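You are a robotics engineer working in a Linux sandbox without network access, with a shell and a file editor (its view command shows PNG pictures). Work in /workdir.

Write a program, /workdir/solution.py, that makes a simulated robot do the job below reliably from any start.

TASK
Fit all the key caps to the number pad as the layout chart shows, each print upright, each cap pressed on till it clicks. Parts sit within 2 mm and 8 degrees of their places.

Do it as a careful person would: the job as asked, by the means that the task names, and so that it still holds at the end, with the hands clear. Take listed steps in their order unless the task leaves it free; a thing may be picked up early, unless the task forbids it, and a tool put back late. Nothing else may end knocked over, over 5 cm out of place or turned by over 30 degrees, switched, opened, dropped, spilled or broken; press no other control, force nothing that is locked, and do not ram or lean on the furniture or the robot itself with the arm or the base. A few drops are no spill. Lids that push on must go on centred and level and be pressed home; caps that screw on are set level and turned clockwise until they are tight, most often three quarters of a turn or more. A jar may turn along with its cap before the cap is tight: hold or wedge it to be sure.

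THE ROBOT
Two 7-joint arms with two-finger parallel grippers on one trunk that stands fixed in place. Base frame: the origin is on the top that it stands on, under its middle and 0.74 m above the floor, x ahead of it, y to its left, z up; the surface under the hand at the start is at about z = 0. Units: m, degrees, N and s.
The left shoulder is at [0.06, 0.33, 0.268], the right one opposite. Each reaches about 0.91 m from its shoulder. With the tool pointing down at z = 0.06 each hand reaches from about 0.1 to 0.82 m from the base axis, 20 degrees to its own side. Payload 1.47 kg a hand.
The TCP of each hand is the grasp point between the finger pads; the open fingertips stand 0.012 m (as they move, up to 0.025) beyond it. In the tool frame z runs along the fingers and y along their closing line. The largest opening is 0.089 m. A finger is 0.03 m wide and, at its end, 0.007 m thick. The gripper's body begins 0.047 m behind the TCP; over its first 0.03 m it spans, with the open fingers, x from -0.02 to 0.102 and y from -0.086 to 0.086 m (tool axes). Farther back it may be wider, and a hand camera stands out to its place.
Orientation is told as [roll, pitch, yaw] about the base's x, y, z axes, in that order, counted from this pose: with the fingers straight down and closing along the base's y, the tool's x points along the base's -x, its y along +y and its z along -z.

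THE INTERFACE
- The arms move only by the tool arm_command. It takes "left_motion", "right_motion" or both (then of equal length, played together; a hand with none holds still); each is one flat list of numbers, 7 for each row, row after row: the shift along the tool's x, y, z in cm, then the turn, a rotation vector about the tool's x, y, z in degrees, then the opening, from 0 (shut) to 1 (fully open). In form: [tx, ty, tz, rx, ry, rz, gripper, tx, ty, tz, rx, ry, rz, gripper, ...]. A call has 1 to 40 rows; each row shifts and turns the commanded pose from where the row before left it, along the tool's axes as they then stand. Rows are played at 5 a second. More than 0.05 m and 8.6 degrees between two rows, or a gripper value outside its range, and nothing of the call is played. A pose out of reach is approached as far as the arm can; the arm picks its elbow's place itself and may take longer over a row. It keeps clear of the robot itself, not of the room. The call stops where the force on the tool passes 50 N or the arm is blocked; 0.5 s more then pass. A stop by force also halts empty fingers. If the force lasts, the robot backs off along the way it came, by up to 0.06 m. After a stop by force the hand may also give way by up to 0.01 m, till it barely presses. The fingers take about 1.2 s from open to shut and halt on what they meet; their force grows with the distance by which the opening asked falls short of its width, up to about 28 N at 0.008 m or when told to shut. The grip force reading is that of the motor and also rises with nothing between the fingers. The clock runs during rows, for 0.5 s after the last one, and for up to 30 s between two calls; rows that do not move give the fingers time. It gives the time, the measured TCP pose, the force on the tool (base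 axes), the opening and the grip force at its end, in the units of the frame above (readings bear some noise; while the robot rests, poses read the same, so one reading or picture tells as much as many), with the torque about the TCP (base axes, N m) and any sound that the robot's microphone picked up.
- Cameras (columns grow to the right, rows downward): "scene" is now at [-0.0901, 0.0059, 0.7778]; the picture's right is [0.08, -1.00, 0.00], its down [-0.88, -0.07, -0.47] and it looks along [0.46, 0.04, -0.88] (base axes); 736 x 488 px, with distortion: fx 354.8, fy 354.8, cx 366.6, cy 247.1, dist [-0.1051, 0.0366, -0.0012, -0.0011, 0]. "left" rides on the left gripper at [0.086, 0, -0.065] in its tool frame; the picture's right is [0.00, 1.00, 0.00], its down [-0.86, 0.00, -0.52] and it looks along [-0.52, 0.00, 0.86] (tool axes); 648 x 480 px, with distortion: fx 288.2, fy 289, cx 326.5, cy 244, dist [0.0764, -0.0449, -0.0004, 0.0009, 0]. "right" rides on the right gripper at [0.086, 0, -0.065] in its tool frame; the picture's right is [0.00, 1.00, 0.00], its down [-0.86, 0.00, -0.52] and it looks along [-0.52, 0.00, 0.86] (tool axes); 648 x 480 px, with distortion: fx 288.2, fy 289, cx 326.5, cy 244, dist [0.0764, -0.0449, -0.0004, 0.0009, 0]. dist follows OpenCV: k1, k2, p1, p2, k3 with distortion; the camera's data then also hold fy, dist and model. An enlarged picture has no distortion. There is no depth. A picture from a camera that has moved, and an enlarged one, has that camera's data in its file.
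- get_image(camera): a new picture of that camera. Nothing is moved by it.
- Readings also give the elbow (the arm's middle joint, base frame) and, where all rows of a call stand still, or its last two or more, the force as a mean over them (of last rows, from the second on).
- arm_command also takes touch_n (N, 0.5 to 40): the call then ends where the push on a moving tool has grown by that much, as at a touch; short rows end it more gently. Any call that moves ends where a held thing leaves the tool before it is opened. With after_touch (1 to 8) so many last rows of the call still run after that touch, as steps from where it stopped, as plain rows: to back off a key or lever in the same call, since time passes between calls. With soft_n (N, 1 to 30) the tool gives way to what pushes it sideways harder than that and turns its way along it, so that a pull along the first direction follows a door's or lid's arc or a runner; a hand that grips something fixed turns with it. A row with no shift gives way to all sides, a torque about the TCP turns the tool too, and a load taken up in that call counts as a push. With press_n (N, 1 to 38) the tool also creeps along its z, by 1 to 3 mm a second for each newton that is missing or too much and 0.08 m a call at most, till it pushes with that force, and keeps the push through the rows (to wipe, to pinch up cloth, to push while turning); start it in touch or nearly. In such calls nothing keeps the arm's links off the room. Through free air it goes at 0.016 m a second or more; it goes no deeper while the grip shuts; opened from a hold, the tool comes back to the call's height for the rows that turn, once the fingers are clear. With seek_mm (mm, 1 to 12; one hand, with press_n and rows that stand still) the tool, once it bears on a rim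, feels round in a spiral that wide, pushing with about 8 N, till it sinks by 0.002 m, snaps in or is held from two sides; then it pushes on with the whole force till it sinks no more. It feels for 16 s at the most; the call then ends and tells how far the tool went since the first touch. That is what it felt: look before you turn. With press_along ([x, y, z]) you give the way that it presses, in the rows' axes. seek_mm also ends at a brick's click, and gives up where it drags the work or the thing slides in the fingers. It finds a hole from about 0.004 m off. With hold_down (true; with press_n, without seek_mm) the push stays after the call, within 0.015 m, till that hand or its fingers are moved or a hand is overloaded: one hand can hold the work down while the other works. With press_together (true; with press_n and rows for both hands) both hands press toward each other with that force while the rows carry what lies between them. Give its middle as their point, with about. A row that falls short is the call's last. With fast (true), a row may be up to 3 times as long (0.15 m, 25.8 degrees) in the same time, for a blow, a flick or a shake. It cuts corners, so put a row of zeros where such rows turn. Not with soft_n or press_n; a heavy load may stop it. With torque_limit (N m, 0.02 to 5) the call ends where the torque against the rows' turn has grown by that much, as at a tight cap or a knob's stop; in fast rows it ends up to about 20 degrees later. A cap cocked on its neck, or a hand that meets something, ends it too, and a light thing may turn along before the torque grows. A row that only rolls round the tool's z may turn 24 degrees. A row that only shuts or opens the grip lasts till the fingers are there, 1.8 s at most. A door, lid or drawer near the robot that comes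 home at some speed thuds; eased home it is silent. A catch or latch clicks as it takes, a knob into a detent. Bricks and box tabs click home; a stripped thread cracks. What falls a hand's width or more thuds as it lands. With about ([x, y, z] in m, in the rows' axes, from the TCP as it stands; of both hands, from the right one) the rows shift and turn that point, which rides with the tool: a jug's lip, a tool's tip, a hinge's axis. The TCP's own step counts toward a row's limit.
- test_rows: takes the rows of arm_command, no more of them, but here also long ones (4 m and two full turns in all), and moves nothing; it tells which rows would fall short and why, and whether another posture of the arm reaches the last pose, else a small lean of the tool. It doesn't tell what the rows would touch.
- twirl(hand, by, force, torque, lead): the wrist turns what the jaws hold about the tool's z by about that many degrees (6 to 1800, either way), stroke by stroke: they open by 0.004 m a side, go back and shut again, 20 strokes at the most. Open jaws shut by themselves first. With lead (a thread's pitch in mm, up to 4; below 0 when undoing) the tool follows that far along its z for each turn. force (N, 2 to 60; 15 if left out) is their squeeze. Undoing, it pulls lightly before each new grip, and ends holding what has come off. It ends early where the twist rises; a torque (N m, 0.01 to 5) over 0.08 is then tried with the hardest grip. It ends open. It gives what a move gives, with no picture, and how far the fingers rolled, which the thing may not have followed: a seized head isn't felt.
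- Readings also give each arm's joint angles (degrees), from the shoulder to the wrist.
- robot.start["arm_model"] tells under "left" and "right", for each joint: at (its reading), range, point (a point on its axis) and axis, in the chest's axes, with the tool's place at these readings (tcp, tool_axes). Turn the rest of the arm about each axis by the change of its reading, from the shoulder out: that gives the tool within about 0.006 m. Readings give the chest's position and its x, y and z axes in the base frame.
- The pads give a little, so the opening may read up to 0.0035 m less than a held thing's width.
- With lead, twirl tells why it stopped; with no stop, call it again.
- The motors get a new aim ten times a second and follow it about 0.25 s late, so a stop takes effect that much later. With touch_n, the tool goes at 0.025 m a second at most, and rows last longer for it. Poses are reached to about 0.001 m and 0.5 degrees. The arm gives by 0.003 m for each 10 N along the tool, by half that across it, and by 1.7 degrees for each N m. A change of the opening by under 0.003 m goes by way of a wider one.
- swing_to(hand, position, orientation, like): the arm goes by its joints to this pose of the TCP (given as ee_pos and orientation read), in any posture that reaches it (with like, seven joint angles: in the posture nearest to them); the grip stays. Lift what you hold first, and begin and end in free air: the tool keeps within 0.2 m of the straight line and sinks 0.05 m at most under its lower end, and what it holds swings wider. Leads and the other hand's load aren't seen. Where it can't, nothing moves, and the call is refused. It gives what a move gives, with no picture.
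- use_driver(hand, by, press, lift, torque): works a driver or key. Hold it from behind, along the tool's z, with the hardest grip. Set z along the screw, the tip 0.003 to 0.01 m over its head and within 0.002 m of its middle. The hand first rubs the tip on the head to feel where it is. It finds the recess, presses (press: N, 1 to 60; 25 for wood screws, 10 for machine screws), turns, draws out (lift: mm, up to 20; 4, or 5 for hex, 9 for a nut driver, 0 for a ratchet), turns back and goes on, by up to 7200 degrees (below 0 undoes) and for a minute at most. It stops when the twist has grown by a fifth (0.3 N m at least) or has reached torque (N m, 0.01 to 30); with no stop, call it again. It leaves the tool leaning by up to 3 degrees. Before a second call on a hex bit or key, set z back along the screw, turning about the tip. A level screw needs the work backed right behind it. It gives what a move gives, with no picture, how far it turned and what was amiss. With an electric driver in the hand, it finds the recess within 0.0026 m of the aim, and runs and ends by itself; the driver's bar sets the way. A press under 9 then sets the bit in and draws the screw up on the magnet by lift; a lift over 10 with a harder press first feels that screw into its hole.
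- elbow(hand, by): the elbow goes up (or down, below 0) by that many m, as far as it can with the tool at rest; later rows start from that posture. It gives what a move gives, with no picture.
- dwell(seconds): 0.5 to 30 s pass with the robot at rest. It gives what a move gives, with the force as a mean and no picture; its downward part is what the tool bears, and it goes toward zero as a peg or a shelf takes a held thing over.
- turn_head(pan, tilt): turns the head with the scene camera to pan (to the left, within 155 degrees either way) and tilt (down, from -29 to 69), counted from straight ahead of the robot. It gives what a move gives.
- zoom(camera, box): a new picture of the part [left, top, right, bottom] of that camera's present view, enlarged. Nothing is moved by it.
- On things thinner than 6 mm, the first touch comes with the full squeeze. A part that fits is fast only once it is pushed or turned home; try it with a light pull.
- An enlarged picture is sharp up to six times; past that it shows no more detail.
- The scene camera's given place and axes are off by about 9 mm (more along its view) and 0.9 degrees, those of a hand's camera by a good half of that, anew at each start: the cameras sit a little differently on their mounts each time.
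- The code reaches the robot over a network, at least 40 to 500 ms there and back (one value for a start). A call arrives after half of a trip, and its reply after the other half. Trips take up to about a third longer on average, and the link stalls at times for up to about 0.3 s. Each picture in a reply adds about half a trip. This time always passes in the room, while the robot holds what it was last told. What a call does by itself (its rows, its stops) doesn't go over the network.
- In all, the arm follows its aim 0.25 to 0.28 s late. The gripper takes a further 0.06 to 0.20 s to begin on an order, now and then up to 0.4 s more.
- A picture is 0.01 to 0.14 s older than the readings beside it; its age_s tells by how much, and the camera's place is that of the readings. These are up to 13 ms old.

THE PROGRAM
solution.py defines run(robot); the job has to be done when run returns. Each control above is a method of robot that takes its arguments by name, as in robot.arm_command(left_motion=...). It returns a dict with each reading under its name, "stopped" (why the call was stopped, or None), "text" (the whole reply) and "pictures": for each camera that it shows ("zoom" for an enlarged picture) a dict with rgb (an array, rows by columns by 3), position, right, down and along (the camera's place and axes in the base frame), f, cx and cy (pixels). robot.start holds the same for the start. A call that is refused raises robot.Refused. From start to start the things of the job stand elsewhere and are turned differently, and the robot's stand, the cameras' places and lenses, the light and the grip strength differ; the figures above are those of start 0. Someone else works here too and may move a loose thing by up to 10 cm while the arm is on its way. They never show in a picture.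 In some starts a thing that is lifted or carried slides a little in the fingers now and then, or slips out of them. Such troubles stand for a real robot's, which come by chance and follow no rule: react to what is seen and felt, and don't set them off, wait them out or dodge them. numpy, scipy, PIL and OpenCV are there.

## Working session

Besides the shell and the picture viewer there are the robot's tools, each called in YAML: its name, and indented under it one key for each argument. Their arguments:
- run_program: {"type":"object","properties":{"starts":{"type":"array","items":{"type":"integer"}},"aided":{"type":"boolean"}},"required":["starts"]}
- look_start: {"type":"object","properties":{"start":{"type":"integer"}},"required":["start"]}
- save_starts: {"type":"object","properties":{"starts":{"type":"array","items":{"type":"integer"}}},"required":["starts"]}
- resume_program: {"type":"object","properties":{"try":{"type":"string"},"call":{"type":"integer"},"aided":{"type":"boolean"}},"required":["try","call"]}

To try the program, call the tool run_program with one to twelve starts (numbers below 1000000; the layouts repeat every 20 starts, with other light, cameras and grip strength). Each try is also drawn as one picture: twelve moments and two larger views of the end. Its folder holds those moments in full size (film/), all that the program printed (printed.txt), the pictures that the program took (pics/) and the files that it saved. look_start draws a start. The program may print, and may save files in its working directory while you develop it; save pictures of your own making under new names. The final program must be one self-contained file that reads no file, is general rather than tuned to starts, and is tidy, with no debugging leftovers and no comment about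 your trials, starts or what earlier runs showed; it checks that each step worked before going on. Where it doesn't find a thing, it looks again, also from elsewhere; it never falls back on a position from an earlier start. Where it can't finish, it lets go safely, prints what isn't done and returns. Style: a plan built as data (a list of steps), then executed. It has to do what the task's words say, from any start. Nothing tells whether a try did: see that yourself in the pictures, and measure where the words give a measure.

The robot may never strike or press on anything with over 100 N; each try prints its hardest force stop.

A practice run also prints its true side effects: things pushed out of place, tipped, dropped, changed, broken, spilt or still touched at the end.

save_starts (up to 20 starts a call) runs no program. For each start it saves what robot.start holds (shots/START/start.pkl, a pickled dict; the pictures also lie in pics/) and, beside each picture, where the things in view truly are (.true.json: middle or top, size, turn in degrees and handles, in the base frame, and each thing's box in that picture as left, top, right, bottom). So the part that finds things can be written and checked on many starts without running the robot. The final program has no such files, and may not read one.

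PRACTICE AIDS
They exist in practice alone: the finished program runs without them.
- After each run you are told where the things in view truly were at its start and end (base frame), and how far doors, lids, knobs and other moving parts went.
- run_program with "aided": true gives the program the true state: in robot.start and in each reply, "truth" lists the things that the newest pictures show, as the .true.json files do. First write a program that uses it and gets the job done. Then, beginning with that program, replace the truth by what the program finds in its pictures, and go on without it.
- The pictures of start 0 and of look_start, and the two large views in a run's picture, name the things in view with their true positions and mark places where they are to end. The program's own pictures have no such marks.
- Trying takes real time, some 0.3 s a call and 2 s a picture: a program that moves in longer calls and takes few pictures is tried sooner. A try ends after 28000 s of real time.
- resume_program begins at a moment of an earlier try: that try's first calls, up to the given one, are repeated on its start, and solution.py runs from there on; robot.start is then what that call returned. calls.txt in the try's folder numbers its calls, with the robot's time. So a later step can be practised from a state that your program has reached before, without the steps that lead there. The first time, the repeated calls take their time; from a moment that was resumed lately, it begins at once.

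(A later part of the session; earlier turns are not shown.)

```bash
cd /workdir; sed -n 78,200p runs/017_start212/log.txt | cut -c1-230; grep -n -B4 -A4 "stopped in row" runs/017_start212/trace.txt | cut -c1-260
```

```text
 310 #227 inspect right [299.37 -97.07  19.94] tilt 0 score 0.90 again 0
 314 #230   first [300.26 -97.19  19.91] tilt 0 score 1.10 key 16 0.91/0.49 others []
 314 #231   grasp cost -8.8 yaw -16 pitch 0 [ 0.   0.  27.7] 25 None key 16
 327 #238   held [-0.35 -0.01  0.01] lean 0.2 score 0.78 key 16 0.86/0.49 w 0.0151
 332 #241   seat miss [-0.09  0.46 -2.76] w 0.0151 snaps 0
 335 #244   on stem [-0.07 -0.6 ] tilt 0.9 yaw 0.1 score 0.61 key 16 16 0.90/0.49
 342 #248   pressed 0.0 pitch 0 felt True snaps 1
 342 #248 inspect right [388.63 -62.42  19.94] tilt 0 score 0.93 again 0
 344 #251   first [389.09 -62.68  19.87] tilt 0 score 0.99 key 0 0.86/0.34 others []
 344 #252   grasp cost -8.8 yaw -111 pitch 0 [ 0.    0.   27.67] 25 None key 0
 356 #259   held [0.01 0.   0.  ] lean 1.6 score 0.80 key 0 0.69/0.30 w 0.015
 362 #263   seat miss [-0.27  0.85 -1.93] w 0.015 snaps 0
 365 #266   on stem [ 0.02 -0.07] tilt 1.7 yaw 0.4 score 0.88 key 0 0 0.85/0.33
 372 #270   pressed 0.2 pitch 0 felt True snaps 1
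 372 #270 inspect right [ 412.38 -109.6    19.95] tilt 0 score 0.98 again 0
 374 #273   first [ 412.8  -109.92   19.9 ] tilt 0 score 1.09 key 4 0.98/0.60 others []
 374 #274   grasp cost -8.8 yaw -90 pitch 0 [ 0.    0.   27.67] 25 None key 4
 389 #283   held [ 0.32 -0.08  0.01] lean 0.5 score 0.79 key 4 0.96/0.56 w 0.0154
 394 #286   seat miss [-0.6  -0.89 -2.24] w 0.0154 snaps 0
 397 #289   on stem [ 0.06 -0.21] tilt 0.5 yaw -0.2 score 0.77 key 4 4 0.99/0.58
 405 #294   pressed 0.2 pitch 0 felt True snaps 1
 405 #294 inspect right [ 392.95 -173.41   19.94] tilt 0 score 0.98 again 0
 408 #297   first [ 394.06 -172.6    19.94] tilt 0 score 1.09 key 6 0.99/0.75 others []
 408 #298   grasp cost -8.8 yaw -253 pitch 0 [ 0.    0.   27.68] 25 None key 6
 423 #305   held [0.09 0.03 0.  ] lean 3.2 score 0.83 key 6 0.96/0.72 w 0.0152
 433 #313   seat miss [ 0.47  0.01 -3.08] w 0.0152 snaps 0
 437 #316   on stem [ 0.14 -0.54] tilt 0.4 yaw -0.5 score 0.88 key 6 6 0.99/0.76
 443 #320   pressed 0.2 pitch 0 felt True snaps 1
 443 #320 inspect right [ 343.5  -240.17   19.94] tilt 0 score 0.98 again 0
 449 #324   first [ 345.19 -240.91   19.91] tilt 0 score 1.08 key 13 0.97/0.85 others []
 449 #325   grasp cost -8.8 yaw -101 pitch 0 [ 0.    0.   27.67] 25 None key 13
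 460 #331   held [ 0.69 -0.04  0.01] lean 1.8 score 0.82 key 13 0.97/0.82 w 0.0153
 465 #334   seat miss [-0.08  0.49 -2.75] w 0.0153 snaps 0
 469 #337   on stem [ 0.46 -0.25] tilt 0.7 yaw 1.7 score 0.65 key 13 13 0.98/0.85
 476 #341   pressed -0.1 pitch 0 felt True snaps 1
 476 #341 inspect right [ 451.53 -218.69   19.93] tilt 0 score 0.78 again 0
 482 #345   first [ 453.02 -218.1    19.86] tilt 0 score 0.91 key 8 0.99/0.54 others []
 482 #346   grasp cost -8.8 yaw -70 pitch 0 [ 0.   0.  27.7] 25 None key 8
 496 #355   held [-0.67 -0.03  0.  ] lean 2.6 score 0.83 key 8 0.95/0.50 w 0.015
 503 #360   seat miss [-0.06  0.19 -2.31] w 0.015 snaps 0
 507 #363   on stem [ 0.07 -0.08] tilt 2.7 yaw -0.5 score 0.77 key 8 8 0.98/0.52
 513 #367   pressed 0.1 pitch 0 felt True snaps 1
 513 #367 inspect right [177.38 256.77  19.95] tilt 0 score 0.91 again 0
 521 #371   first [175.82 256.02  19.88] tilt 0 score 1.10 key 11 0.99/0.57 others [0.31]
 521 #372   grasp cost -8.8 yaw 3 pitch 0 [ 0.   0.  27.7] 25 None key 11
 535 #379   held [-0.61 -0.03  0.02] lean 1.1 score 0.77 key 11 0.98/0.55 w 0.0152
 544 #386   seat miss [ 0.34  0.1  -2.72] w 0.0152 snaps 0
 547 #389   on stem [ 0.14 -0.23] tilt 0.5 yaw -0.4 score 0.84 key 11 11 0.98/0.57
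 555 #394   pressed 0.1 pitch 0 felt True snaps 1
 555 #394 inspect right [133.2  240.05  19.95] tilt 0 score 0.74 again 0
 555 #395   test right hand would fall short: row 7, 8 (row 7: the arm would meet the other arm; short by 0.019 m and 0.0 degrees; no clear posture reaches the last po
 555 #396   test right hand would fall short: row 10 (row 10: the arm would meet the robot's body; short by 0.004 m and 0.0 degrees; no clear posture reaches the last 
 555 #397   test right hand would fall short: row 19 (row 19: the arm would meet the robot's body; short by 0.004 m and 0.0 degrees; no clear posture reaches the last 
 555 #398   test right hand would fall short: row 21 (row 21: the arm would meet the other arm; short by 0.01 m and 0.0 degrees; no clear posture reaches the last pose
 555 #399   test right hand would fall short: row 10 (row 10: the arm would meet the other arm; short by 0.012 m and 0.0 degrees; no clear posture reaches the last pos
 555 #400   test right hand would fall short: row 12 (row 12: the arm would meet the other arm; short by 0.015 m and 0.0 degrees; no clear posture reaches the last pos
 562 #402 !! Step inspect: the right arm stopped: stopped in row 21 (left hand): the arm was blocked (arm near the other arm); the commanded pose is now the measured one.
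 569 #413 survey 14 fitted; doubts [] loose [0.82 0.75 0.57 0.36 0.17 0.16]
 569 #413 inspect left [133.23 240.01  19.95] tilt 0 score 0.75 again 1
 579 #416   first [132.16 238.92  19.91] tilt 0 score 0.73 key 5 0.98/0.86 others []
 579 #417   test left hand would fall short: row 29 (row 29: the arm would meet the robot's body; short by 0.007 m and 0.0 degrees; another posture of the arm reaches 
 584 #420   two views [132.1  239.03  19.82] tilt 0 score 0.78
 584 #421   test left hand would fall short: row 16, 17, 18, 19, 20, 21, 22, 23 (row 16: the arm would meet the robot's body; short by 0.0 m and 5.0 degrees; no clear 
 584 #422   test left hand would fall short: row 34, 35, 36, 37 (row 34: the arm would meet the robot's body; short by 0.005 m and 0.0 degrees; no clear posture reache
 584 #423   test left hand would fall short: row 32, 33, 34 (row 32: the arm would meet the robot's body; short by 0.009 m and 0.0 degrees; no clear posture reaches th
 584 #424   test left hand would fall short: row 17, 18, 19, 20 (row 17: the arm would meet the robot's body; short by 0.037 m and 0.0 degrees; no clear posture reache
 584 #424 !! Step inspect: the left hand finds no grip on the cap at x = 0.132, y = 0.239.
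 593 #427 inspect right [113.14 159.34   8.02] tilt 98 score 0.82 again 0
 598 #430   first [112.08 158.76   8.08] tilt 98 score 1.02 key False 0.98/0.86 others []
 603 #433   two views [112.12 158.67   8.07] tilt 97 score 0.95
 603 #434   grasp cost 4.3 yaw -2 pitch -20 [-6.   -0.   27.73] 25 60 key None
 627 #444   put down [ 350.54 -195.97   14.  ] yaw -65 pitch 60 [-1.09  0.93  0.4 ]
 630 #445 inspect right [ 350.54 -195.97   21.  ] tilt 18 score 0.95 again 0
 635 #449   first [ 350.54 -198.31   19.94] tilt 0 score 1.09 key 10 0.99/0.84 others []
 635 #450   grasp cost -8.8 yaw -68 pitch 0 [ 0.    0.   27.69] 25 None key 10
 646 #456   held [ 0.55 -0.02  0.  ] lean 3.2 score 0.83 key 10 0.94/0.83 w 0.015
 653 #460   seat miss [-0.37 -0.14 -3.1 ] w 0.015 snaps 0
 656 #463   on stem [ 0.25 -0.21] tilt 0.7 yaw 0.2 score 0.74 key 10 10 0.99/0.85
 664 #468   pressed 1.3 pitch 0 felt True snaps 1
 664 #468 inspect right [ 211.46 -342.11    8.03] tilt 97 score 0.57 again 1
 667 #471   first [ 203.18 -342.8    20.03] tilt 1 score 0.93 key None -0.02/-0.03 others []
 673 #474   two views [ 203.18 -344.91   13.35] tilt 26 score 1.06
 673 #475   grasp cost 0.9 yaw -141 pitch -9 [-0.   0.  29.2] 25 -20 key None
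 693 #485   put down [ 350.7  -163.24   14.  ] yaw -120 pitch -20 [ 0.23 -0.53 -0.62]
 696 #486 inspect right [ 350.7  -163.24   21.  ] tilt 7 score 1.06 again 0
 698 #489   first [ 350.19 -163.4    19.88] tilt 1 score 1.22 key 14 0.90/0.30 others []
 698 #490   grasp cost -10.0 yaw -120 pitch 0 [ 0.    0.   27.83] 25 None key 14
 710 #496   held [ 0.23 -0.03 -0.  ] lean 1.3 score 1.12 key 14 0.89/0.31 w 0.0148
 720 #503   seat miss [ 0.35 -0.62 -2.53] w 0.0148 snaps 0
 723 #506   on stem [0.43 0.05] tilt 0.1 yaw -1.2 score 1.05 key 14 14 0.90/0.28
 730 #511   pressed 0.1 pitch 0 felt True snaps 1
 735 #521 survey 16 fitted; doubts [] loose [0.75 0.2  0.08 0.04]
 735 #521 inspect right [133.23 240.03  19.95] tilt 0 score 0.75 again 2
 744 #523 !! Step inspect: the right arm stopped: stopped in row 18 (left hand): the arm was blocked (arm near the other arm); the commanded pose is now the measured one.
 750 #534 survey 16 fitted; doubts [] loose [0.73 0.2  0.06 0.04]
 750 #534 inspect left [133.23 240.02  19.95] tilt 0 score 0.73 again 3
 759 #537   first [132.08 239.52  19.91] tilt 0 score 0.71 key 5 0.99/0.86 others []
 759 #538   test left hand would fall short: row 29 (row 29: the arm would meet the robot's body; short by 0.007 m and 0.0 degrees; another posture of the arm reaches 
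 764 #541   two views [132.09 239.5   19.93] tilt 0 score 0.77
 764 #542   test left hand would fall short: row 16, 17, 18, 19, 20, 21, 22, 23 (row 16: the arm would meet the robot's body; short by 0.0 m and 5.0 degrees; no clear 
 764 #543   test left hand would fall short: row 34, 35, 36, 37 (row 34: the arm would meet the robot's body; short by 0.005 m and 0.0 degrees; no clear posture reache
 764 #544   test left hand would fall short: row 32, 33, 34 (row 32: the arm would meet the robot's body; short by 0.008 m and 0.0 degrees; no clear posture reaches th
 764 #545   test left hand would fall short: row 17, 18, 19, 20 (row 17: the arm would meet the robot's body; short by 0.042 m and 0.0 degrees; no clear posture reache
 764 #545 !! Step inspect: the left hand finds no grip on the cap at x = 0.132, y = 0.240.
 774 #561 survey 16 fitted; doubts [] loose [0.68 0.28 0.16 0.08]
 774 #561 inspect left [-0.65 45.95  8.03] tilt 98 score 0.28 again 0
 774 #562   test left hand would fall short: row 21, 22 (row 21: the arm would meet the robot's body; short by 0.008 m and 2.0 degrees; no clear posture reaches the la
 774 #563   test left hand would fall short: row 21, 22 (row 21: the arm would meet the robot's body; short by 0.012 m and 1.0 degrees; no clear posture reaches the la
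 774 #564   test left hand would fall short: row 22 (row 22: the arm would meet the robot's body; short by 0.007 m and 0.0 degrees; no clear posture reaches the last p
 774 #565   test left hand would fall short: row 20 (row 20: the arm would meet the robot's body; short by 0.022 m and 5.0 degrees; no clear posture reaches the last p
 774 #566   test left hand would fall short: row 21, 22, 23, 24 (row 21: the arm would meet the robot's body; short by 0.009 m and 1.0 degrees; no clear posture reache
 774 #567   test left hand would fall short: row 18, 19, 20, 21, 22, 23, 24, 25 (row 18: the arm would meet the robot's body; short by 0.019 m and 4.0 degrees; no clea
 788 #569 !! Step inspect: the left arm stopped: out of reach.
 795 #586 survey 16 fitted; doubts [] loose [0.68 0.18 0.17 0.14]
 795 #586 inspect right [133.13 239.97  19.95] tilt 0 score 0.68 again 4
 795 #587   test right hand would fall short: row 17, 18 (row 17: the arm would meet the other arm; short by 0.015 m and 0.0 degrees; no clear posture reaches the last
 795 #588   test right hand would fall short: row 23 (row 23: the arm would meet the other arm; short by 0.035 m and 0.0 degrees; no clear posture reaches the last pos
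 795 #589   test right hand would fall short: row 18 (row 18: the arm would meet the robot's body; short by 0.035 m and 0.0 degrees; no clear posture reaches the last 
 795 #590   test right hand would fall short: row 18 (row 18: the arm would meet the other arm; short by 0.007 m and 0.0 degrees; no clear posture reaches the last pos
 795 #591   test right hand would fall short: row 18 (row 18: the arm would meet the other arm; short by 0.01 m and 0.0 degrees; no clear posture reaches the last pose
 795 #592   test right hand would fall short: row 25 (row 25: the arm would meet the robot's body; short by 0.026 m and 0.0 degrees; no clear posture reaches the last 
 795 #593   test right hand would fall short: row 18 (row 18: the arm would meet the robot's body; short by 0.023 m and 0.0 degrees; no clear posture reaches the last 
 795 #594   test right hand would fall short: row 20, 21 (row 20: the arm would meet the other arm; short by 0.018 m and 0.0 degrees; no clear posture reaches the last
31-states/seat_51.pkl
32-l 79.0 [337.7   8.9  85.3] e [-1.  -0.3 -0.7] [0.1, -0.1, -0.5] F [-1.1, 0.3, -0.9] w 0.015 j [ 100    8  -51  137   10   38 -138]  
33-l 80.0 [338.6   8.8  85.6] e [-0.1 -0.4 -0.4] [0.1, -0.1, -0.5] F [0.1, -0.1, 0.3] w 0.015 j [ 100    8  -51  137   10   38 -139]  
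34-l 81.4 [338.3   9.4  75.5] e [-0.4  0.2  0.6] [-0.4, -0.1, 0.0] F [-0.8, 0.1, -1.1] w 0.015 j [  99   10  -49  138   13   36 -140]  
35:l 83.5 [338.7   9.6  70.5] e [-0.   0.4  1.1] [0.1, 0.4, -0.1] F [-0.6, -0.2, 0.5] w 0.015 j [  98   11  -48  137   14   37 -142] stopped in row 6 (left hand): the force on the tool changed  
36-  seat miss [ 0.05  0.38 -0.15] w 0.015 snaps 0
37-l 85.5 [338.9   9.3  82.6] e [ 0.2 -0.3  0.1] [0.0, -0.1, -0.6] F [-0.3, -0.9, -1.4] w 0.0215 j [  99    8  -50  137   10   38 -139]  
38-l 86.7 [332.6   7.5 122.8] e [-0.3 -1.8  0.1] [-0.1, -0.2, -0.5] F [-0.1, -0.2, -0.7] w 0.0001 j [ 101    0  -51  136    0   44 -130]  
39-  on stem [0.22 0.18] tilt 1.4 yaw 0.7 score 0.82 key 1 1 0.98/0.25
40-states/press_58.pkl
41-l 88.8 [332.7   8.2  79.7] e [-0.2 -1.1  0.3] [0.1, 0.0, -0.1] F [0.0, -0.3, 0.9] w 0.0001 j [  99    8  -49  138   10   37 -138]  
42-l 89.7 [332.7   9.5  79.1] e [-0.2  0.2 -0.3] [0.0, 0.0, -0.1] F [0.8, -0.3, 0.3] w 0.0001 j [  99    8  -49  138   10   37 -138]  
43-l 91.4 [333.    9.8  74. ] e [ 0.1  0.5 -0.1] [0.1, 0.0, -0.1] F [-0.2, 0.4, -0.7] w 0.0001 j [  98    9  -48  138   11   36 -139]  
44:l 93.8 [333.3   9.4  72.5] e [0.4 0.1 8.5] [-0.2, 0.1, -0.6] F [0.4, 0.2, 1.2] w 0.0001 j [  97    9  -47  138   12   36 -140] stopped in row 8 (left hand): the force on the tool changed  ['heard: snap']
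45-l 94.8 [332.2   9.2 104.8] e [-0.7 -0.1 -0.2] [-0.2, 0.0, -0.1] F [0.1, -0.1, -0.3] w 0.0001 j [  99    3  -49  137    3   41 -133]  
46-  pressed 0.1 pitch 0 felt True snaps 1
47-states/inspect_63.pkl
48-inspect left [338.56  90.83  19.94] tilt 0 score 1.14 again 0
--
61-l 113.1 [257.7  17.7  85.2] e [ 0.9 -0.5 -0.8] [-0.2, 0.1, 89.8] F [-0.2, 0.9, 0.5] w 0.0152 j [ 98  -6 -40 149  -7  36 -28]  
62-l 114.0 [256.8  18.1  86.3] e [ 0.  -0.1  0.3] [0.3, 0.2, 89.4] F [0.2, 0.1, -0.1] w 0.0152 j [ 98  -6 -40 148  -6  36 -28]  
63-l 115.4 [256.9  19.2  75.4] e [0.1 1.  0.5] [-0.3, 0.1, 89.8] F [-0.5, 0.0, -0.4] w 0.0152 j [ 98  -4 -40 149  -5  34 -29]  
64-l 116.4 [257.   17.8  74.7] e [ 0.2 -0.4 -0.2] [0.2, -0.4, 89.8] F [0.1, 0.4, 0.2] w 0.0152 j [ 98  -3 -40 149  -4  34 -30]  
65:l 118.4 [256.3  18.1  70.9] e [-0.5 -0.1  1.5] [-0.1, -0.3, 89.8] F [-0.1, -0.7, 0.7] w 0.0152 j [ 98  -3 -40 149  -4  33 -30] stopped in row 6 (left hand): the force on the tool changed  
66-  seat miss [ 0.12  0.49 -0.51] w 0.0152 snaps 0
67-l 120.6 [256.5  18.1  83.2] e [0.2 0.  0.3] [-0.1, 0.3, 89.4] F [0.0, 0.3, -0.9] w 0.0211 j [ 97  -6 -40 149  -6  35 -28]  
68-l 121.8 [257.9  18.2 122.8] e [ 1.1 -1.   0.1] [-0.1, 0.2, 89.8] F [-0.2, -0.1, 0.2] w 0.0 j [ 95 -12 -37 146 -11  44 -24]  
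< truncated lines 151-346 >
...5  28.4  75.7] e [-1.4 -0.1  0.3] [0.0, 0.2, -0.6] F [-0.6, 0.7, 0.3] w 0.015 j [ 119   15  -62  136   21   39 -138]  
412-r 501.7 [294.1  28.2  75.6] e [ 0.2 -0.3  0.2] [0.1, -0.1, -0.4] F [-0.3, -0.4, -0.4] w 0.015 j [ 119   15  -62  136   21   38 -138]  
413:r 503.4 [294.   28.7  73.2] e [0.1 0.2 3.3] [0.1, -0.1, -0.4] F [-0.1, 0.1, -0.2] w 0.015 j [ 119   15  -61  136   22   38 -139] stopped in row 5 (right hand): the force on the tool changed 
414-  seat miss [-0.06  0.19 -2.31] w 0.015 snaps 0
415-r 505.4 [293.9  28.8  84.3] e [-0.1  0.1 -0.9] [0.1, -0.1, -0.4] F [0.4, 0.0, -0.6] w 0.021 j [ 121   13  -64  136   18   39 -136]  
416-r 506.6 [296.7  29.6 122.4] e [ 1.8  1.1 -0.4] [0.1, -0.1, -0.3] F [0.5, 0.2, -0.1] w 0.0001 j [ 127    4  -70  134    5   44 -127]  
417-  on stem [ 0.07 -0.08] tilt 2.7 yaw -0.5 score 0.77 key 8 8 0.98/0.52
418-states/press_363.pkl
419-r 508.5 [293.9  28.2  79.8] e [-1.  -0.3  0.4] [-0.1, 0.0, -0.2] F [-0.3, -0.2, 0.2] w 0.0001 j [ 121   14  -64  136   20   39 -138]  
420-r 510.1 [294.4  28.9  73.9] e [-0.5  0.4 -0.2] [-0.2, 0.0, -0.2] F [0.7, -0.1, -0.2] w 0.0001 j [ 119   16  -62  136   22   39 -139]  
421:r 512.3 [295.3  27.9  72.5] e [ 0.4 -0.6  8.5] [-0.2, 0.0, -0.2] F [-0.8, -1.0, 1.5] w 0.0001 j [ 118   16  -61  136   22   39 -139] stopped in row 7 (right hand): the force on the tool changed ['heard: snap']
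422-r 513.3 [294.7  28.8 104.3] e [-0.2  0.3 -0.7] [0.0, 0.0, -0.2] F [0.3, 0.0, -0.3] w 0.0001 j [ 125    9  -68  135   12   42 -132]  
423-  pressed 0.1 pitch 0 felt True snaps 1
424-states/inspect_367.pkl
425-inspect right [177.38 256.77  19.95] tilt 0 score 0.91 again 0
--
441-r 539.2 [276.4  27.4  75.6] e [ 0.5 -1.3  0.5] [0.0, 0.0, -90.6] F [-0.5, 0.2, 1.1] w 0.0152 j [108   8 -48 139  10  36 -38]  
442-r 540.2 [276.5  28.3  75.6] e [ 0.6 -0.4  0.5] [0.0, 0.0, -90.0] F [-0.6, 0.3, -0.5] w 0.0152 j [108   8 -48 139  10  36 -38]  
443-r 541.2 [275.2  28.2  75.6] e [-0.7 -0.5  0.5] [0.0, 0.0, -90.6] F [-0.2, -0.5, 0.2] w 0.0152 j [108   8 -48 139  10  36 -38]  
444-r 542.1 [276.   28.9  75.1] e [0.1 0.2 0. ] [0.0, 0.0, -90.0] F [-0.5, 0.2, 0.6] w 0.0152 j [107   8 -48 139  10  36 -39]  
445:r 543.8 [276.   29.   73.3] e [0.1 0.3 3.7] [0.0, 0.0, -90.0] F [0.0, 0.1, -0.7] w 0.0152 j [107   9 -48 139  11  36 -39] stopped in row 4 (right hand): the force on the tool changed 
446-  seat miss [ 0.34  0.1  -2.72] w 0.0152 snaps 0
447-r 546.0 [275.8  29.   85. ] e [-0.2  0.  -0.3] [0.0, 0.0, -90.5] F [0.1, 0.1, -0.3] w 0.0211 j [108   6 -49 138   8  38 -36]  
448-r 547.1 [275.1  28.3 122.4] e [-0.8 -0.3 -0.4] [0.0, 0.0, -90.5] F [0.5, 0.5, 0.2] w 0.0 j [108  -1 -49 137  -2  44 -29]  
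449-  on stem [ 0.14 -0.23] tilt 0.5 yaw -0.4 score 0.84 key 11 11 0.98/0.57
450-states/press_389.pkl
451-r 549.1 [276.5  30.2  79.6] e [0.6 1.6 0.2] [0.0, -0.1, -90.5] F [0.1, -0.3, 0.0] w 0.0 j [106   8 -47 138   9  37 -37]  
452-r 550.2 [276.8  28.5  79.1] e [ 0.9 -0.1 -0.3] [0.0, 0.0, -90.5] F [0.2, 0.0, -0.2] w 0.0 j [106   7 -47 139   9  37 -37]  
453-r 551.8 [275.2  28.1  74.9] e [-0.7 -0.5  0.8] [0.0, 0.0, -90.0] F [-0.1, -0.3, -0.6] w 0.0 j [106   8 -47 139  10  36 -38]  
454:r 554.2 [276.2  28.5  72.5] e [ 0.3 -0.1  8.5] [0.0, 0.0, -90.1] F [-0.3, -0.8, 2.2] w 0.0 j [106   8 -46 139  10  36 -39] stopped in row 8 (right hand): the force on the tool changed ['heard: snap']
455-r 555.2 [275.4  26.6 103.5] e [-0.5 -2.  -1.5] [0.1, 0.1, -90.5] F [-1.3, 0.0, -0.1] w 0.0 j [107   2 -48 138   2  40 -32]  
456-  pressed 0.1 pitch 0 felt True snaps 1
457-states/inspect_394.pkl
458-inspect right [133.2  240.05  19.95] tilt 0 score 0.74 again 0
--
461-  test right hand would fall short: row 19 (row 19: the arm would meet the robot's body; short by 0.004 m and 0.0 degrees; no clear posture reaches the last 
462-  test right hand would fall short: row 21 (row 21: the arm would meet the other arm; short by 0.01 m and 0.0 degrees; no clear posture reaches the last pose
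463-  test right hand would fall short: row 10 (row 10: the arm would meet the other arm; short by 0.012 m and 0.0 degrees; no clear posture reaches the last pos
464-  test right hand would fall short: row 12 (row 12: the arm would meet the other arm; short by 0.015 m and 0.0 degrees; no clear posture reaches the last pos
465:r 562.4 [195.4 211.8 104.1] e [ 45.6 -40.7  -0.9] [0.2, 15.3, 37.2] F [-1.8, 0.4, -0.3] w 0.0889 j [  88   36  -20   89   21   72 -156] stopped in row 21 (left hand): the arm was blocked (arm near 
466:!! Step inspect: the right arm stopped: stopped in row 21 (left hand): the arm was blocked (arm near the other arm); the commanded pose is now the measured one.
467-r 564.2 [207.6 215.3 134.9] e [ 5.8 -1.2  1.9] [0.0, 15.1, 36.7] F [0.4, -0.8, 0.4] w 0.0889 j [  87   35  -20   85   20   76 -155]  
468-r 566.3 [259.9 173.7 239.4] e [ 3.4 -1.8 -0.6] [-0.2, 0.0, 36.7] F [0.2, -0.4, 0.5] w 0.0889 j [  91   15  -26   98    7   69 -153]  
469-r 569.4 [ 329.7 -440.2  299.7] e [-0.3 -0.2 -0.3] [0.0, 0.0, -120.0] F [-0.5, 0.7, 0.2] w 0.0889 j [ 38 -54 -39 136 -31  91 -48]  
470-states/survey_406.pkl
--
497-r 617.1 [ 86.4 158.   69. ] e [-0.3 -1.4  0.7] [0.2, -20.2, -1.7] F [-0.2, 0.9, -0.6] w 0.018 j [114  20 -20 122 -20  42 -69]  
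498-states/put_down_439.pkl
499-r 621.0 [ 352.4 -196.2  104.1] e [ 1.9 -0.2 -0.9] [0.0, 0.0, -65.1] F [0.2, 0.3, 0.4] w 0.018 j [ 78 -27 -55 155 -32  46 -66]  
500-r 624.3 [ 359.1 -214.    55.5] e [-0.1  0.7 -1.2] [-0.2, 60.0, -65.3] F [0.6, 0.3, -0.3] w 0.018 j [  94  -65 -110  140  -15   56 -109]  
501:r 627.1 [ 358.1 -213.8   42.1] e [-1.1  0.9  6.4] [-0.2, 59.9, -65.3] F [-0.1, -0.5, 1.2] w 0.018 j [  95  -66 -112  140  -16   54 -110] stopped in row 10 (right hand): the force on the tool change 
502-  put down [ 350.54 -195.97   14.  ] yaw -65 pitch 60 [-1.09  0.93  0.4 ]
503-r 629.8 [ 368.9 -238.5   58.1] e [-0.1 -1.1 -0. ] [-0.1, 59.9, -65.5] F [0.2, 0.3, 0.1] w 0.0296 j [  92  -65 -109  137  -15   60 -110]  
504-states/inspect_445.pkl
505-inspect right [ 350.54 -195.97   21.  ] tilt 18 score 0.95 again 0
--
517-states/seat_456.pkl
518-r 648.4 [294.2  -8.8  87.5] e [-0.5  0.2  1.6] [-0.2, -0.3, -90.5] F [0.4, 0.3, -0.5] w 0.015 j [ 94   0 -40 142   0  38 -36]  
519-r 650.1 [293.4  -8.7  74.6] e [-1.3  0.3 -0.2] [0.2, 0.0, -90.5] F [-0.1, 1.2, 0.0] w 0.015 j [ 94   2 -40 143   3  34 -38]  
520-r 651.1 [294.8  -8.5  74.7] e [ 0.1  0.5 -0.1] [0.2, 0.1, -90.4] F [0.4, 0.6, 0.4] w 0.015 j [ 94   3 -40 143   3  34 -38]  
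521:r 652.6 [294.6  -9.4  73.4] e [-0.1 -0.4  4.1] [-0.3, 0.1, -90.4] F [0.2, -0.6, 0.7] w 0.015 j [ 94   3 -40 143   4  35 -39] stopped in row 4 (right hand): the force on the tool changed 
522-  seat miss [-0.37 -0.14 -3.1 ] w 0.015 snaps 0
523-r 654.6 [295.2  -8.9  85.6] e [0.6 0.5 0.2] [0.3, 0.1, -89.9] F [0.2, 0.1, -0.2] w 0.0212 j [ 94   0 -40 143   0  36 -36]  
524-r 655.8 [296.  -10.5 123.4] e [ 1.3 -0.9  0.6] [-0.3, 0.0, -90.5] F [-0.2, -0.4, -0.2] w 0.0 j [ 92  -6 -39 141  -5  44 -32]  
525-  on stem [ 0.25 -0.21] tilt 0.7 yaw 0.2 score 0.74 key 10 10 0.99/0.85
526-states/press_463.pkl
527-r 657.6 [293.4 -10.7  81. ] e [-1.3 -1.1  1.6] [0.2, -0.1, -90.4] F [0.1, 0.0, -0.3] w 0.0 j [ 92   1 -38 144   1  36 -36]  
528-r 658.6 [294.3  -9.8  78.7] e [-0.4 -0.2 -0.7] [0.2, -0.1, -90.4] F [-0.3, 0.6, -0.2] w 0.0 j [ 92   2 -38 143   1  35 -37]  
529:r 660.5 [295.   -8.3  73.7] e [ 0.3  1.3 -0.4] [-0.2, -0.1, -90.0] F [-0.1, -0.8, 2.8] w 0.0 j [ 92   3 -38 143   4  35 -39] stopped in row 4 (right hand): the force on the tool changed ['heard: snap']
530:r 662.7 [295.4  -8.2  73.7] e [0.7 1.4 9.7] [-0.2, -0.1, -90.0] F [0.4, -1.4, 1.4] w 0.0 j [ 92   3 -38 143   4  35 -39] stopped in row 7 (right hand): the force on the tool changed 
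531-r 663.7 [295.3 -10.4 105. ] e [ 0.6 -0.8  0. ] [0.3, 0.0, -90.5] F [-0.4, -0.6, -0.1] w 0.0 j [ 91  -3 -38 142  -3  40 -33]  
532-  pressed 1.3 pitch 0 felt True snaps 1
533-states/inspect_468.pkl
534-inspect right [ 211.46 -342.11    8.03] tilt 97 score 0.57 again 1
--
544-r 685.5 [ 224.1 -353.9   76.7] e [0.2 0.1 0.6] [-20.1, -9.7, -137.3] F [0.5, 0.6, -0.2] w 0.0166 j [ 29 -38 -48 168 -24  65 -33]  
545-states/put_down_480.pkl
546-r 688.5 [ 349.8 -162.5  103.4] e [-0.9  0.7 -1.6] [0.0, 0.0, -119.9] F [0.4, -1.0, -0.4] w 0.0166 j [ 61 -16 -32 154 -13  40 -20]  
547-r 690.6 [ 356.7 -154.6   65.2] e [1.4 0.8 0.7] [-0.1, -20.1, -120.1] F [0.1, 0.4, 0.8] w 0.0166 j [ 63   7 -28 138  -6  54 -21]  
548:r 693.4 [ 355.5 -155.9   48.9] e [ 0.2 -0.5  5.4] [-0.1, -20.0, -120.2] F [-0.1, -0.3, 0.8] w 0.0166 j [ 62  10 -27 138  -5  51 -21] stopped in row 10 (right hand): the force on the tool change 
549-  put down [ 350.7  -163.24   14.  ] yaw -120 pitch -20 [ 0.23 -0.53 -0.62]
550-r 696.0 [ 360.8 -146.8   77.9] e [ 0.1  0.2 -0.2] [-0.1, -19.9, -120.2] F [0.5, 0.0, 0.0] w 0.0286 j [ 63   7 -27 136  -6  57 -20]  
551-states/inspect_486.pkl
552-inspect right [ 350.7  -163.24   21.  ] tilt 7 score 1.06 again 0
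--
566-r 714.4 [265.6 -29.3  86.7] e [-0.1 -0.8  0.2] [-0.3, 0.0, -0.2] F [0.3, 0.2, -1.0] w 0.0148 j [  91   -7  -36  149   -7   37 -119]  
567-r 715.8 [266.3 -28.9  75.1] e [ 0.6 -0.4 -0.3] [0.1, 0.0, -0.8] F [0.0, 0.5, 0.0] w 0.0148 j [  91   -4  -36  150   -4   34 -120]  
568-r 716.8 [265.3 -27.8  75.2] e [-0.4  0.7 -0.2] [0.1, 0.0, -0.2] F [0.4, 0.2, 0.4] w 0.0148 j [  91   -4  -36  150   -4   34 -121]  
569-r 717.7 [266.1 -28.7  75.1] e [ 0.4 -0.2 -0.3] [0.1, 0.0, -0.2] F [-0.3, 0.9, 0.1] w 0.0148 j [  91   -4  -36  150   -4   34 -121]  
570:r 719.5 [265.3 -29.1  73.4] e [-0.4 -0.6  3.5] [0.1, 0.0, -0.2] F [-0.6, 0.4, -0.3] w 0.0148 j [  91   -4  -36  150   -4   33 -121] stopped in row 5 (right hand): the force on the tool changed 
571-  seat miss [ 0.35 -0.62 -2.53] w 0.0148 snaps 0
572-r 721.5 [265.7 -28.7  85.1] e [ 0.4  0.4 -0.3] [-0.1, 0.0, -0.3] F [0.2, -0.4, -0.2] w 0.0208 j [  90   -6  -35  149   -6   36 -120]  
573-r 722.7 [266.6 -29.8 122.9] e [ 0.5 -1.3  0.1] [-0.1, 0.0, -0.3] F [1.2, -0.2, -0.6] w 0.0 j [  88  -13  -33  147  -10   44 -116]  
574-  on stem [0.43 0.05] tilt 0.1 yaw -1.2 score 1.05 key 14 14 0.90/0.28
575-states/press_506.pkl
576-r 724.3 [265.9 -27.4  79.9] e [-0.2  1.1  0.5] [-0.2, 0.1, -0.3] F [-0.3, 0.7, -0.3] w 0.0 j [  90   -5  -34  149   -5   35 -120]  
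577-r 725.2 [265.6 -28.   78.9] e [-0.5  0.5 -0.5] [-0.1, 0.0, -0.3] F [-0.4, 0.0, -0.1] w 0.0 j [  90   -5  -34  149   -5   35 -120]  
578-r 726.8 [266.  -28.9  73.6] e [-0.1 -0.4 -0.5] [-0.2, 0.0, -0.3] F [-0.2, 0.6, -0.1] w 0.0 j [  90   -4  -34  150   -4   34 -121]  
579:r 729.0 [266.3 -28.6  72.5] e [ 0.2 -0.1  8.5] [-0.2, 0.0, -0.3] F [-0.5, -0.6, 1.5] w 0.0 j [  90   -4  -34  150   -4   34 -121] stopped in row 7 (right hand): the force on the tool changed ['heard: snap']
580-r 730.0 [267.  -29.7 105.9] e [ 0.9 -1.2  0.9] [0.4, 0.0, -0.7] F [-0.4, -0.3, -0.3] w 0.0 j [  88  -10  -33  149   -8   40 -118]  
581-  pressed 0.1 pitch 0 felt True snaps 1
582-r 731.6 [266.6 -31.9 240.8] e [-0.  -2.7  0.8] [0.5, -0.1, -0.8] F [-0.8, 0.2, 0.6] w 0.0 j [  87  -25  -28  136  -12   66 -113]  
583-r 734.6 [ 330.  -439.6  299.9] e [ 0.   0.4 -0.1] [0.0, -0.2, -120.1] F [-0.4, 1.1, -0.7] w 0.0 j [ 38 -54 -39 136 -30  91 -48]  
584-states/survey_514.pkl
585-survey 16 fitted; doubts [] loose [0.75 0.2  0.08 0.04]
586-states/inspect_521.pkl
587-inspect right [133.23 240.03  19.95] tilt 0 score 0.75 again 2
588:r 743.9 [183.  176.  106.3] e [ 49.8 -64.    1.3] [-0.1, -0.3, -142.5] F [-2.3, 0.0, 0.3] w 0.0887 j [ 68  18   9 115  -3  47  41] stopped in row 18 (left hand): the arm was blocked (arm near 
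589:!! Step inspect: the right arm stopped: stopped in row 18 (left hand): the arm was blocked (arm near the other arm); the commanded pose is now the measured one.
590-r 745.7 [188.9 174.1 137.2] e [ 5.7 -2.   0.9] [-0.1, -0.1, -143.0] F [0.1, -0.5, 0.5] w 0.0887 j [ 67  16   9 113  -3  52  41]  
591-r 747.8 [220.5 133.4 239.6] e [ 2.4 -2.9 -0.4] [-0.1, -0.1, -143.0] F [-0.5, -0.1, 0.0] w 0.0887 j [ 62   4   8 111   0  66  34]  
592-r 750.4 [ 329.9 -440.   299.6] e [-0.1  0.  -0.4] [-0.1, 0.1, -120.0] F [-0.1, -0.1, -0.2] w 0.0887 j [ 38 -54 -39 136 -30  91 -48]  
593-states/survey_527.pkl
--
662-r 835.2 [137.6 231.4  83.1] e [-0.3  0.2 -0.5] [0.2, -9.8, 126.0] F [0.2, 0.3, -0.5] w 0.0154 j [ 65  26  16 112   1  37 133]  
663-states/put_down_623.pkl
664-r 839.4 [ 350.9 -131.2  102.6] e [ 0.  -0.7 -2.4] [0.0, -0.1, 94.4] F [-0.6, 0.9, 0.2] w 0.0154 j [ 33 -10   1 151   0  39 120]  
665-r 841.2 [ 349.7 -134.4   60.8] e [-1.5  0.3 -0.6] [0.0, -10.0, 94.6] F [0.5, 0.2, -0.3] w 0.0154 j [ 36  -5  -4 157  20  26  99]  
666:r 843.9 [ 350.  -132.7   46.1] e [-1.2  2.   5.7] [0.1, -10.0, 94.5] F [-0.8, -0.6, 0.9] w 0.0154 j [ 37  -2  -4 156  23  23  97] stopped in row 10 (right hand): the force on the tool change 
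667-  put down [ 350.85 -130.51   14.  ] yaw -266 pitch -10 [-1.18  2.01 -0.32]
668-r 846.3 [ 350.2 -138.5   75.7] e [-0.2 -0.6 -0.9] [0.0, -10.0, 94.4] F [-0.8, 0.4, 0.0] w 0.0274 j [ 35  -9  -4 157  18  29 101]  
669-states/inspect_629.pkl
670-inspect right [ 350.85 -130.51   21.  ] tilt 0 score 0.81 again 0
--
681-  held [ 0.09 -0.03  0.01] lean 2.8 score 0.86 key 5 0.95/0.82 w 0.0154
682-states/seat_640.pkl
683-r 863.1 [315.5   9.5  85.7] e [ 1.6 -0.   0.1] [0.2, 0.0, 89.7] F [-1.1, 0.3, 0.0] w 0.0154 j [ 38   5  15 137  -2  38 145]  
684-r 864.2 [313.5  10.2  86. ] e [-0.4  0.7  0.4] [-0.3, 0.0, 89.7] F [0.1, 0.1, -0.5] w 0.0154 j [ 39   5  15 138  -2  38 146]  
685:r 866.0 [313.6   9.9  74.6] e [-0.3  0.4  0.1] [-0.3, 0.0, 89.7] F [-0.2, -0.3, 0.4] w 0.0154 j [ 39   6  14 138  -3  36 146] stopped in row 3 (right hand): the force on the tool changed 
686-  seat miss [-0.39  0.3  -4.65] w 0.0154 snaps 0
687-r 868.9 [313.1  10.3  85.7] e [-0.5  0.4 -0.9] [0.2, 0.0, 89.6] F [0.3, 0.4, 0.8] w 0.0213 j [ 38   5  15 137  -2  38 145]  
688-r 870.1 [314.3   8.6 121.7] e [ 0.4 -0.8 -1. ] [0.2, 0.0, 89.7] F [0.3, 0.4, 1.0] w 0.0 j [ 38   0  15 136   0  44 143]  
689-  on stem [0.16 0.6 ] tilt 1.7 yaw -0.3 score 0.77 key 5 5 0.98/0.85
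690-states/press_646.pkl
691-r 872.0 [313.7  10.   79.6] e [-0.2  0.6  0.2] [0.3, 0.1, 89.7] F [-0.2, -0.1, -0.6] w 0.0 j [ 38   6  15 137  -2  37 145]  
692-r 873.6 [313.3   9.7  73.8] e [-0.6  0.3 -0.3] [0.2, 0.0, 89.7] F [-0.1, 0.5, -0.3] w 0.0 j [ 38   7  15 138  -3  36 146]  
693:r 876.3 [314.2  10.2  72.5] e [0.3 0.8 8.5] [-0.1, 0.0, 89.6] F [-0.4, -0.4, 0.6] w 0.0 j [ 38   7  15 138  -3  36 146] stopped in row 10 (right hand): the force on the tool change ['heard: snap']
694-r 877.3 [312.5   8.5 104.7] e [-1.4 -0.9 -0.3] [-0.1, -0.1, 89.6] F [-0.1, 0.4, 1.2] w 0.0 j [ 38   2  15 137  -1  41 144]  
695-  pressed 0.1 pitch 0 felt True snaps 1
696-r 879.1 [312.7   7.9 240.3] e [-0.4 -0.9  0.3] [-0.1, -0.1, 89.6] F [-0.1, 0.0, -0.7] w 0.0 j [ 37 -10  15 125   3  64 141]  
697-r 883.8 [ 330.  -440.1  299.5] e [ 0.  -0.1 -0.5] [-0.2, 0.0, -119.8] F [0.3, 1.3, 0.3] w 0.0 j [ 38 -54 -39 135 -30  91 -48]  
```

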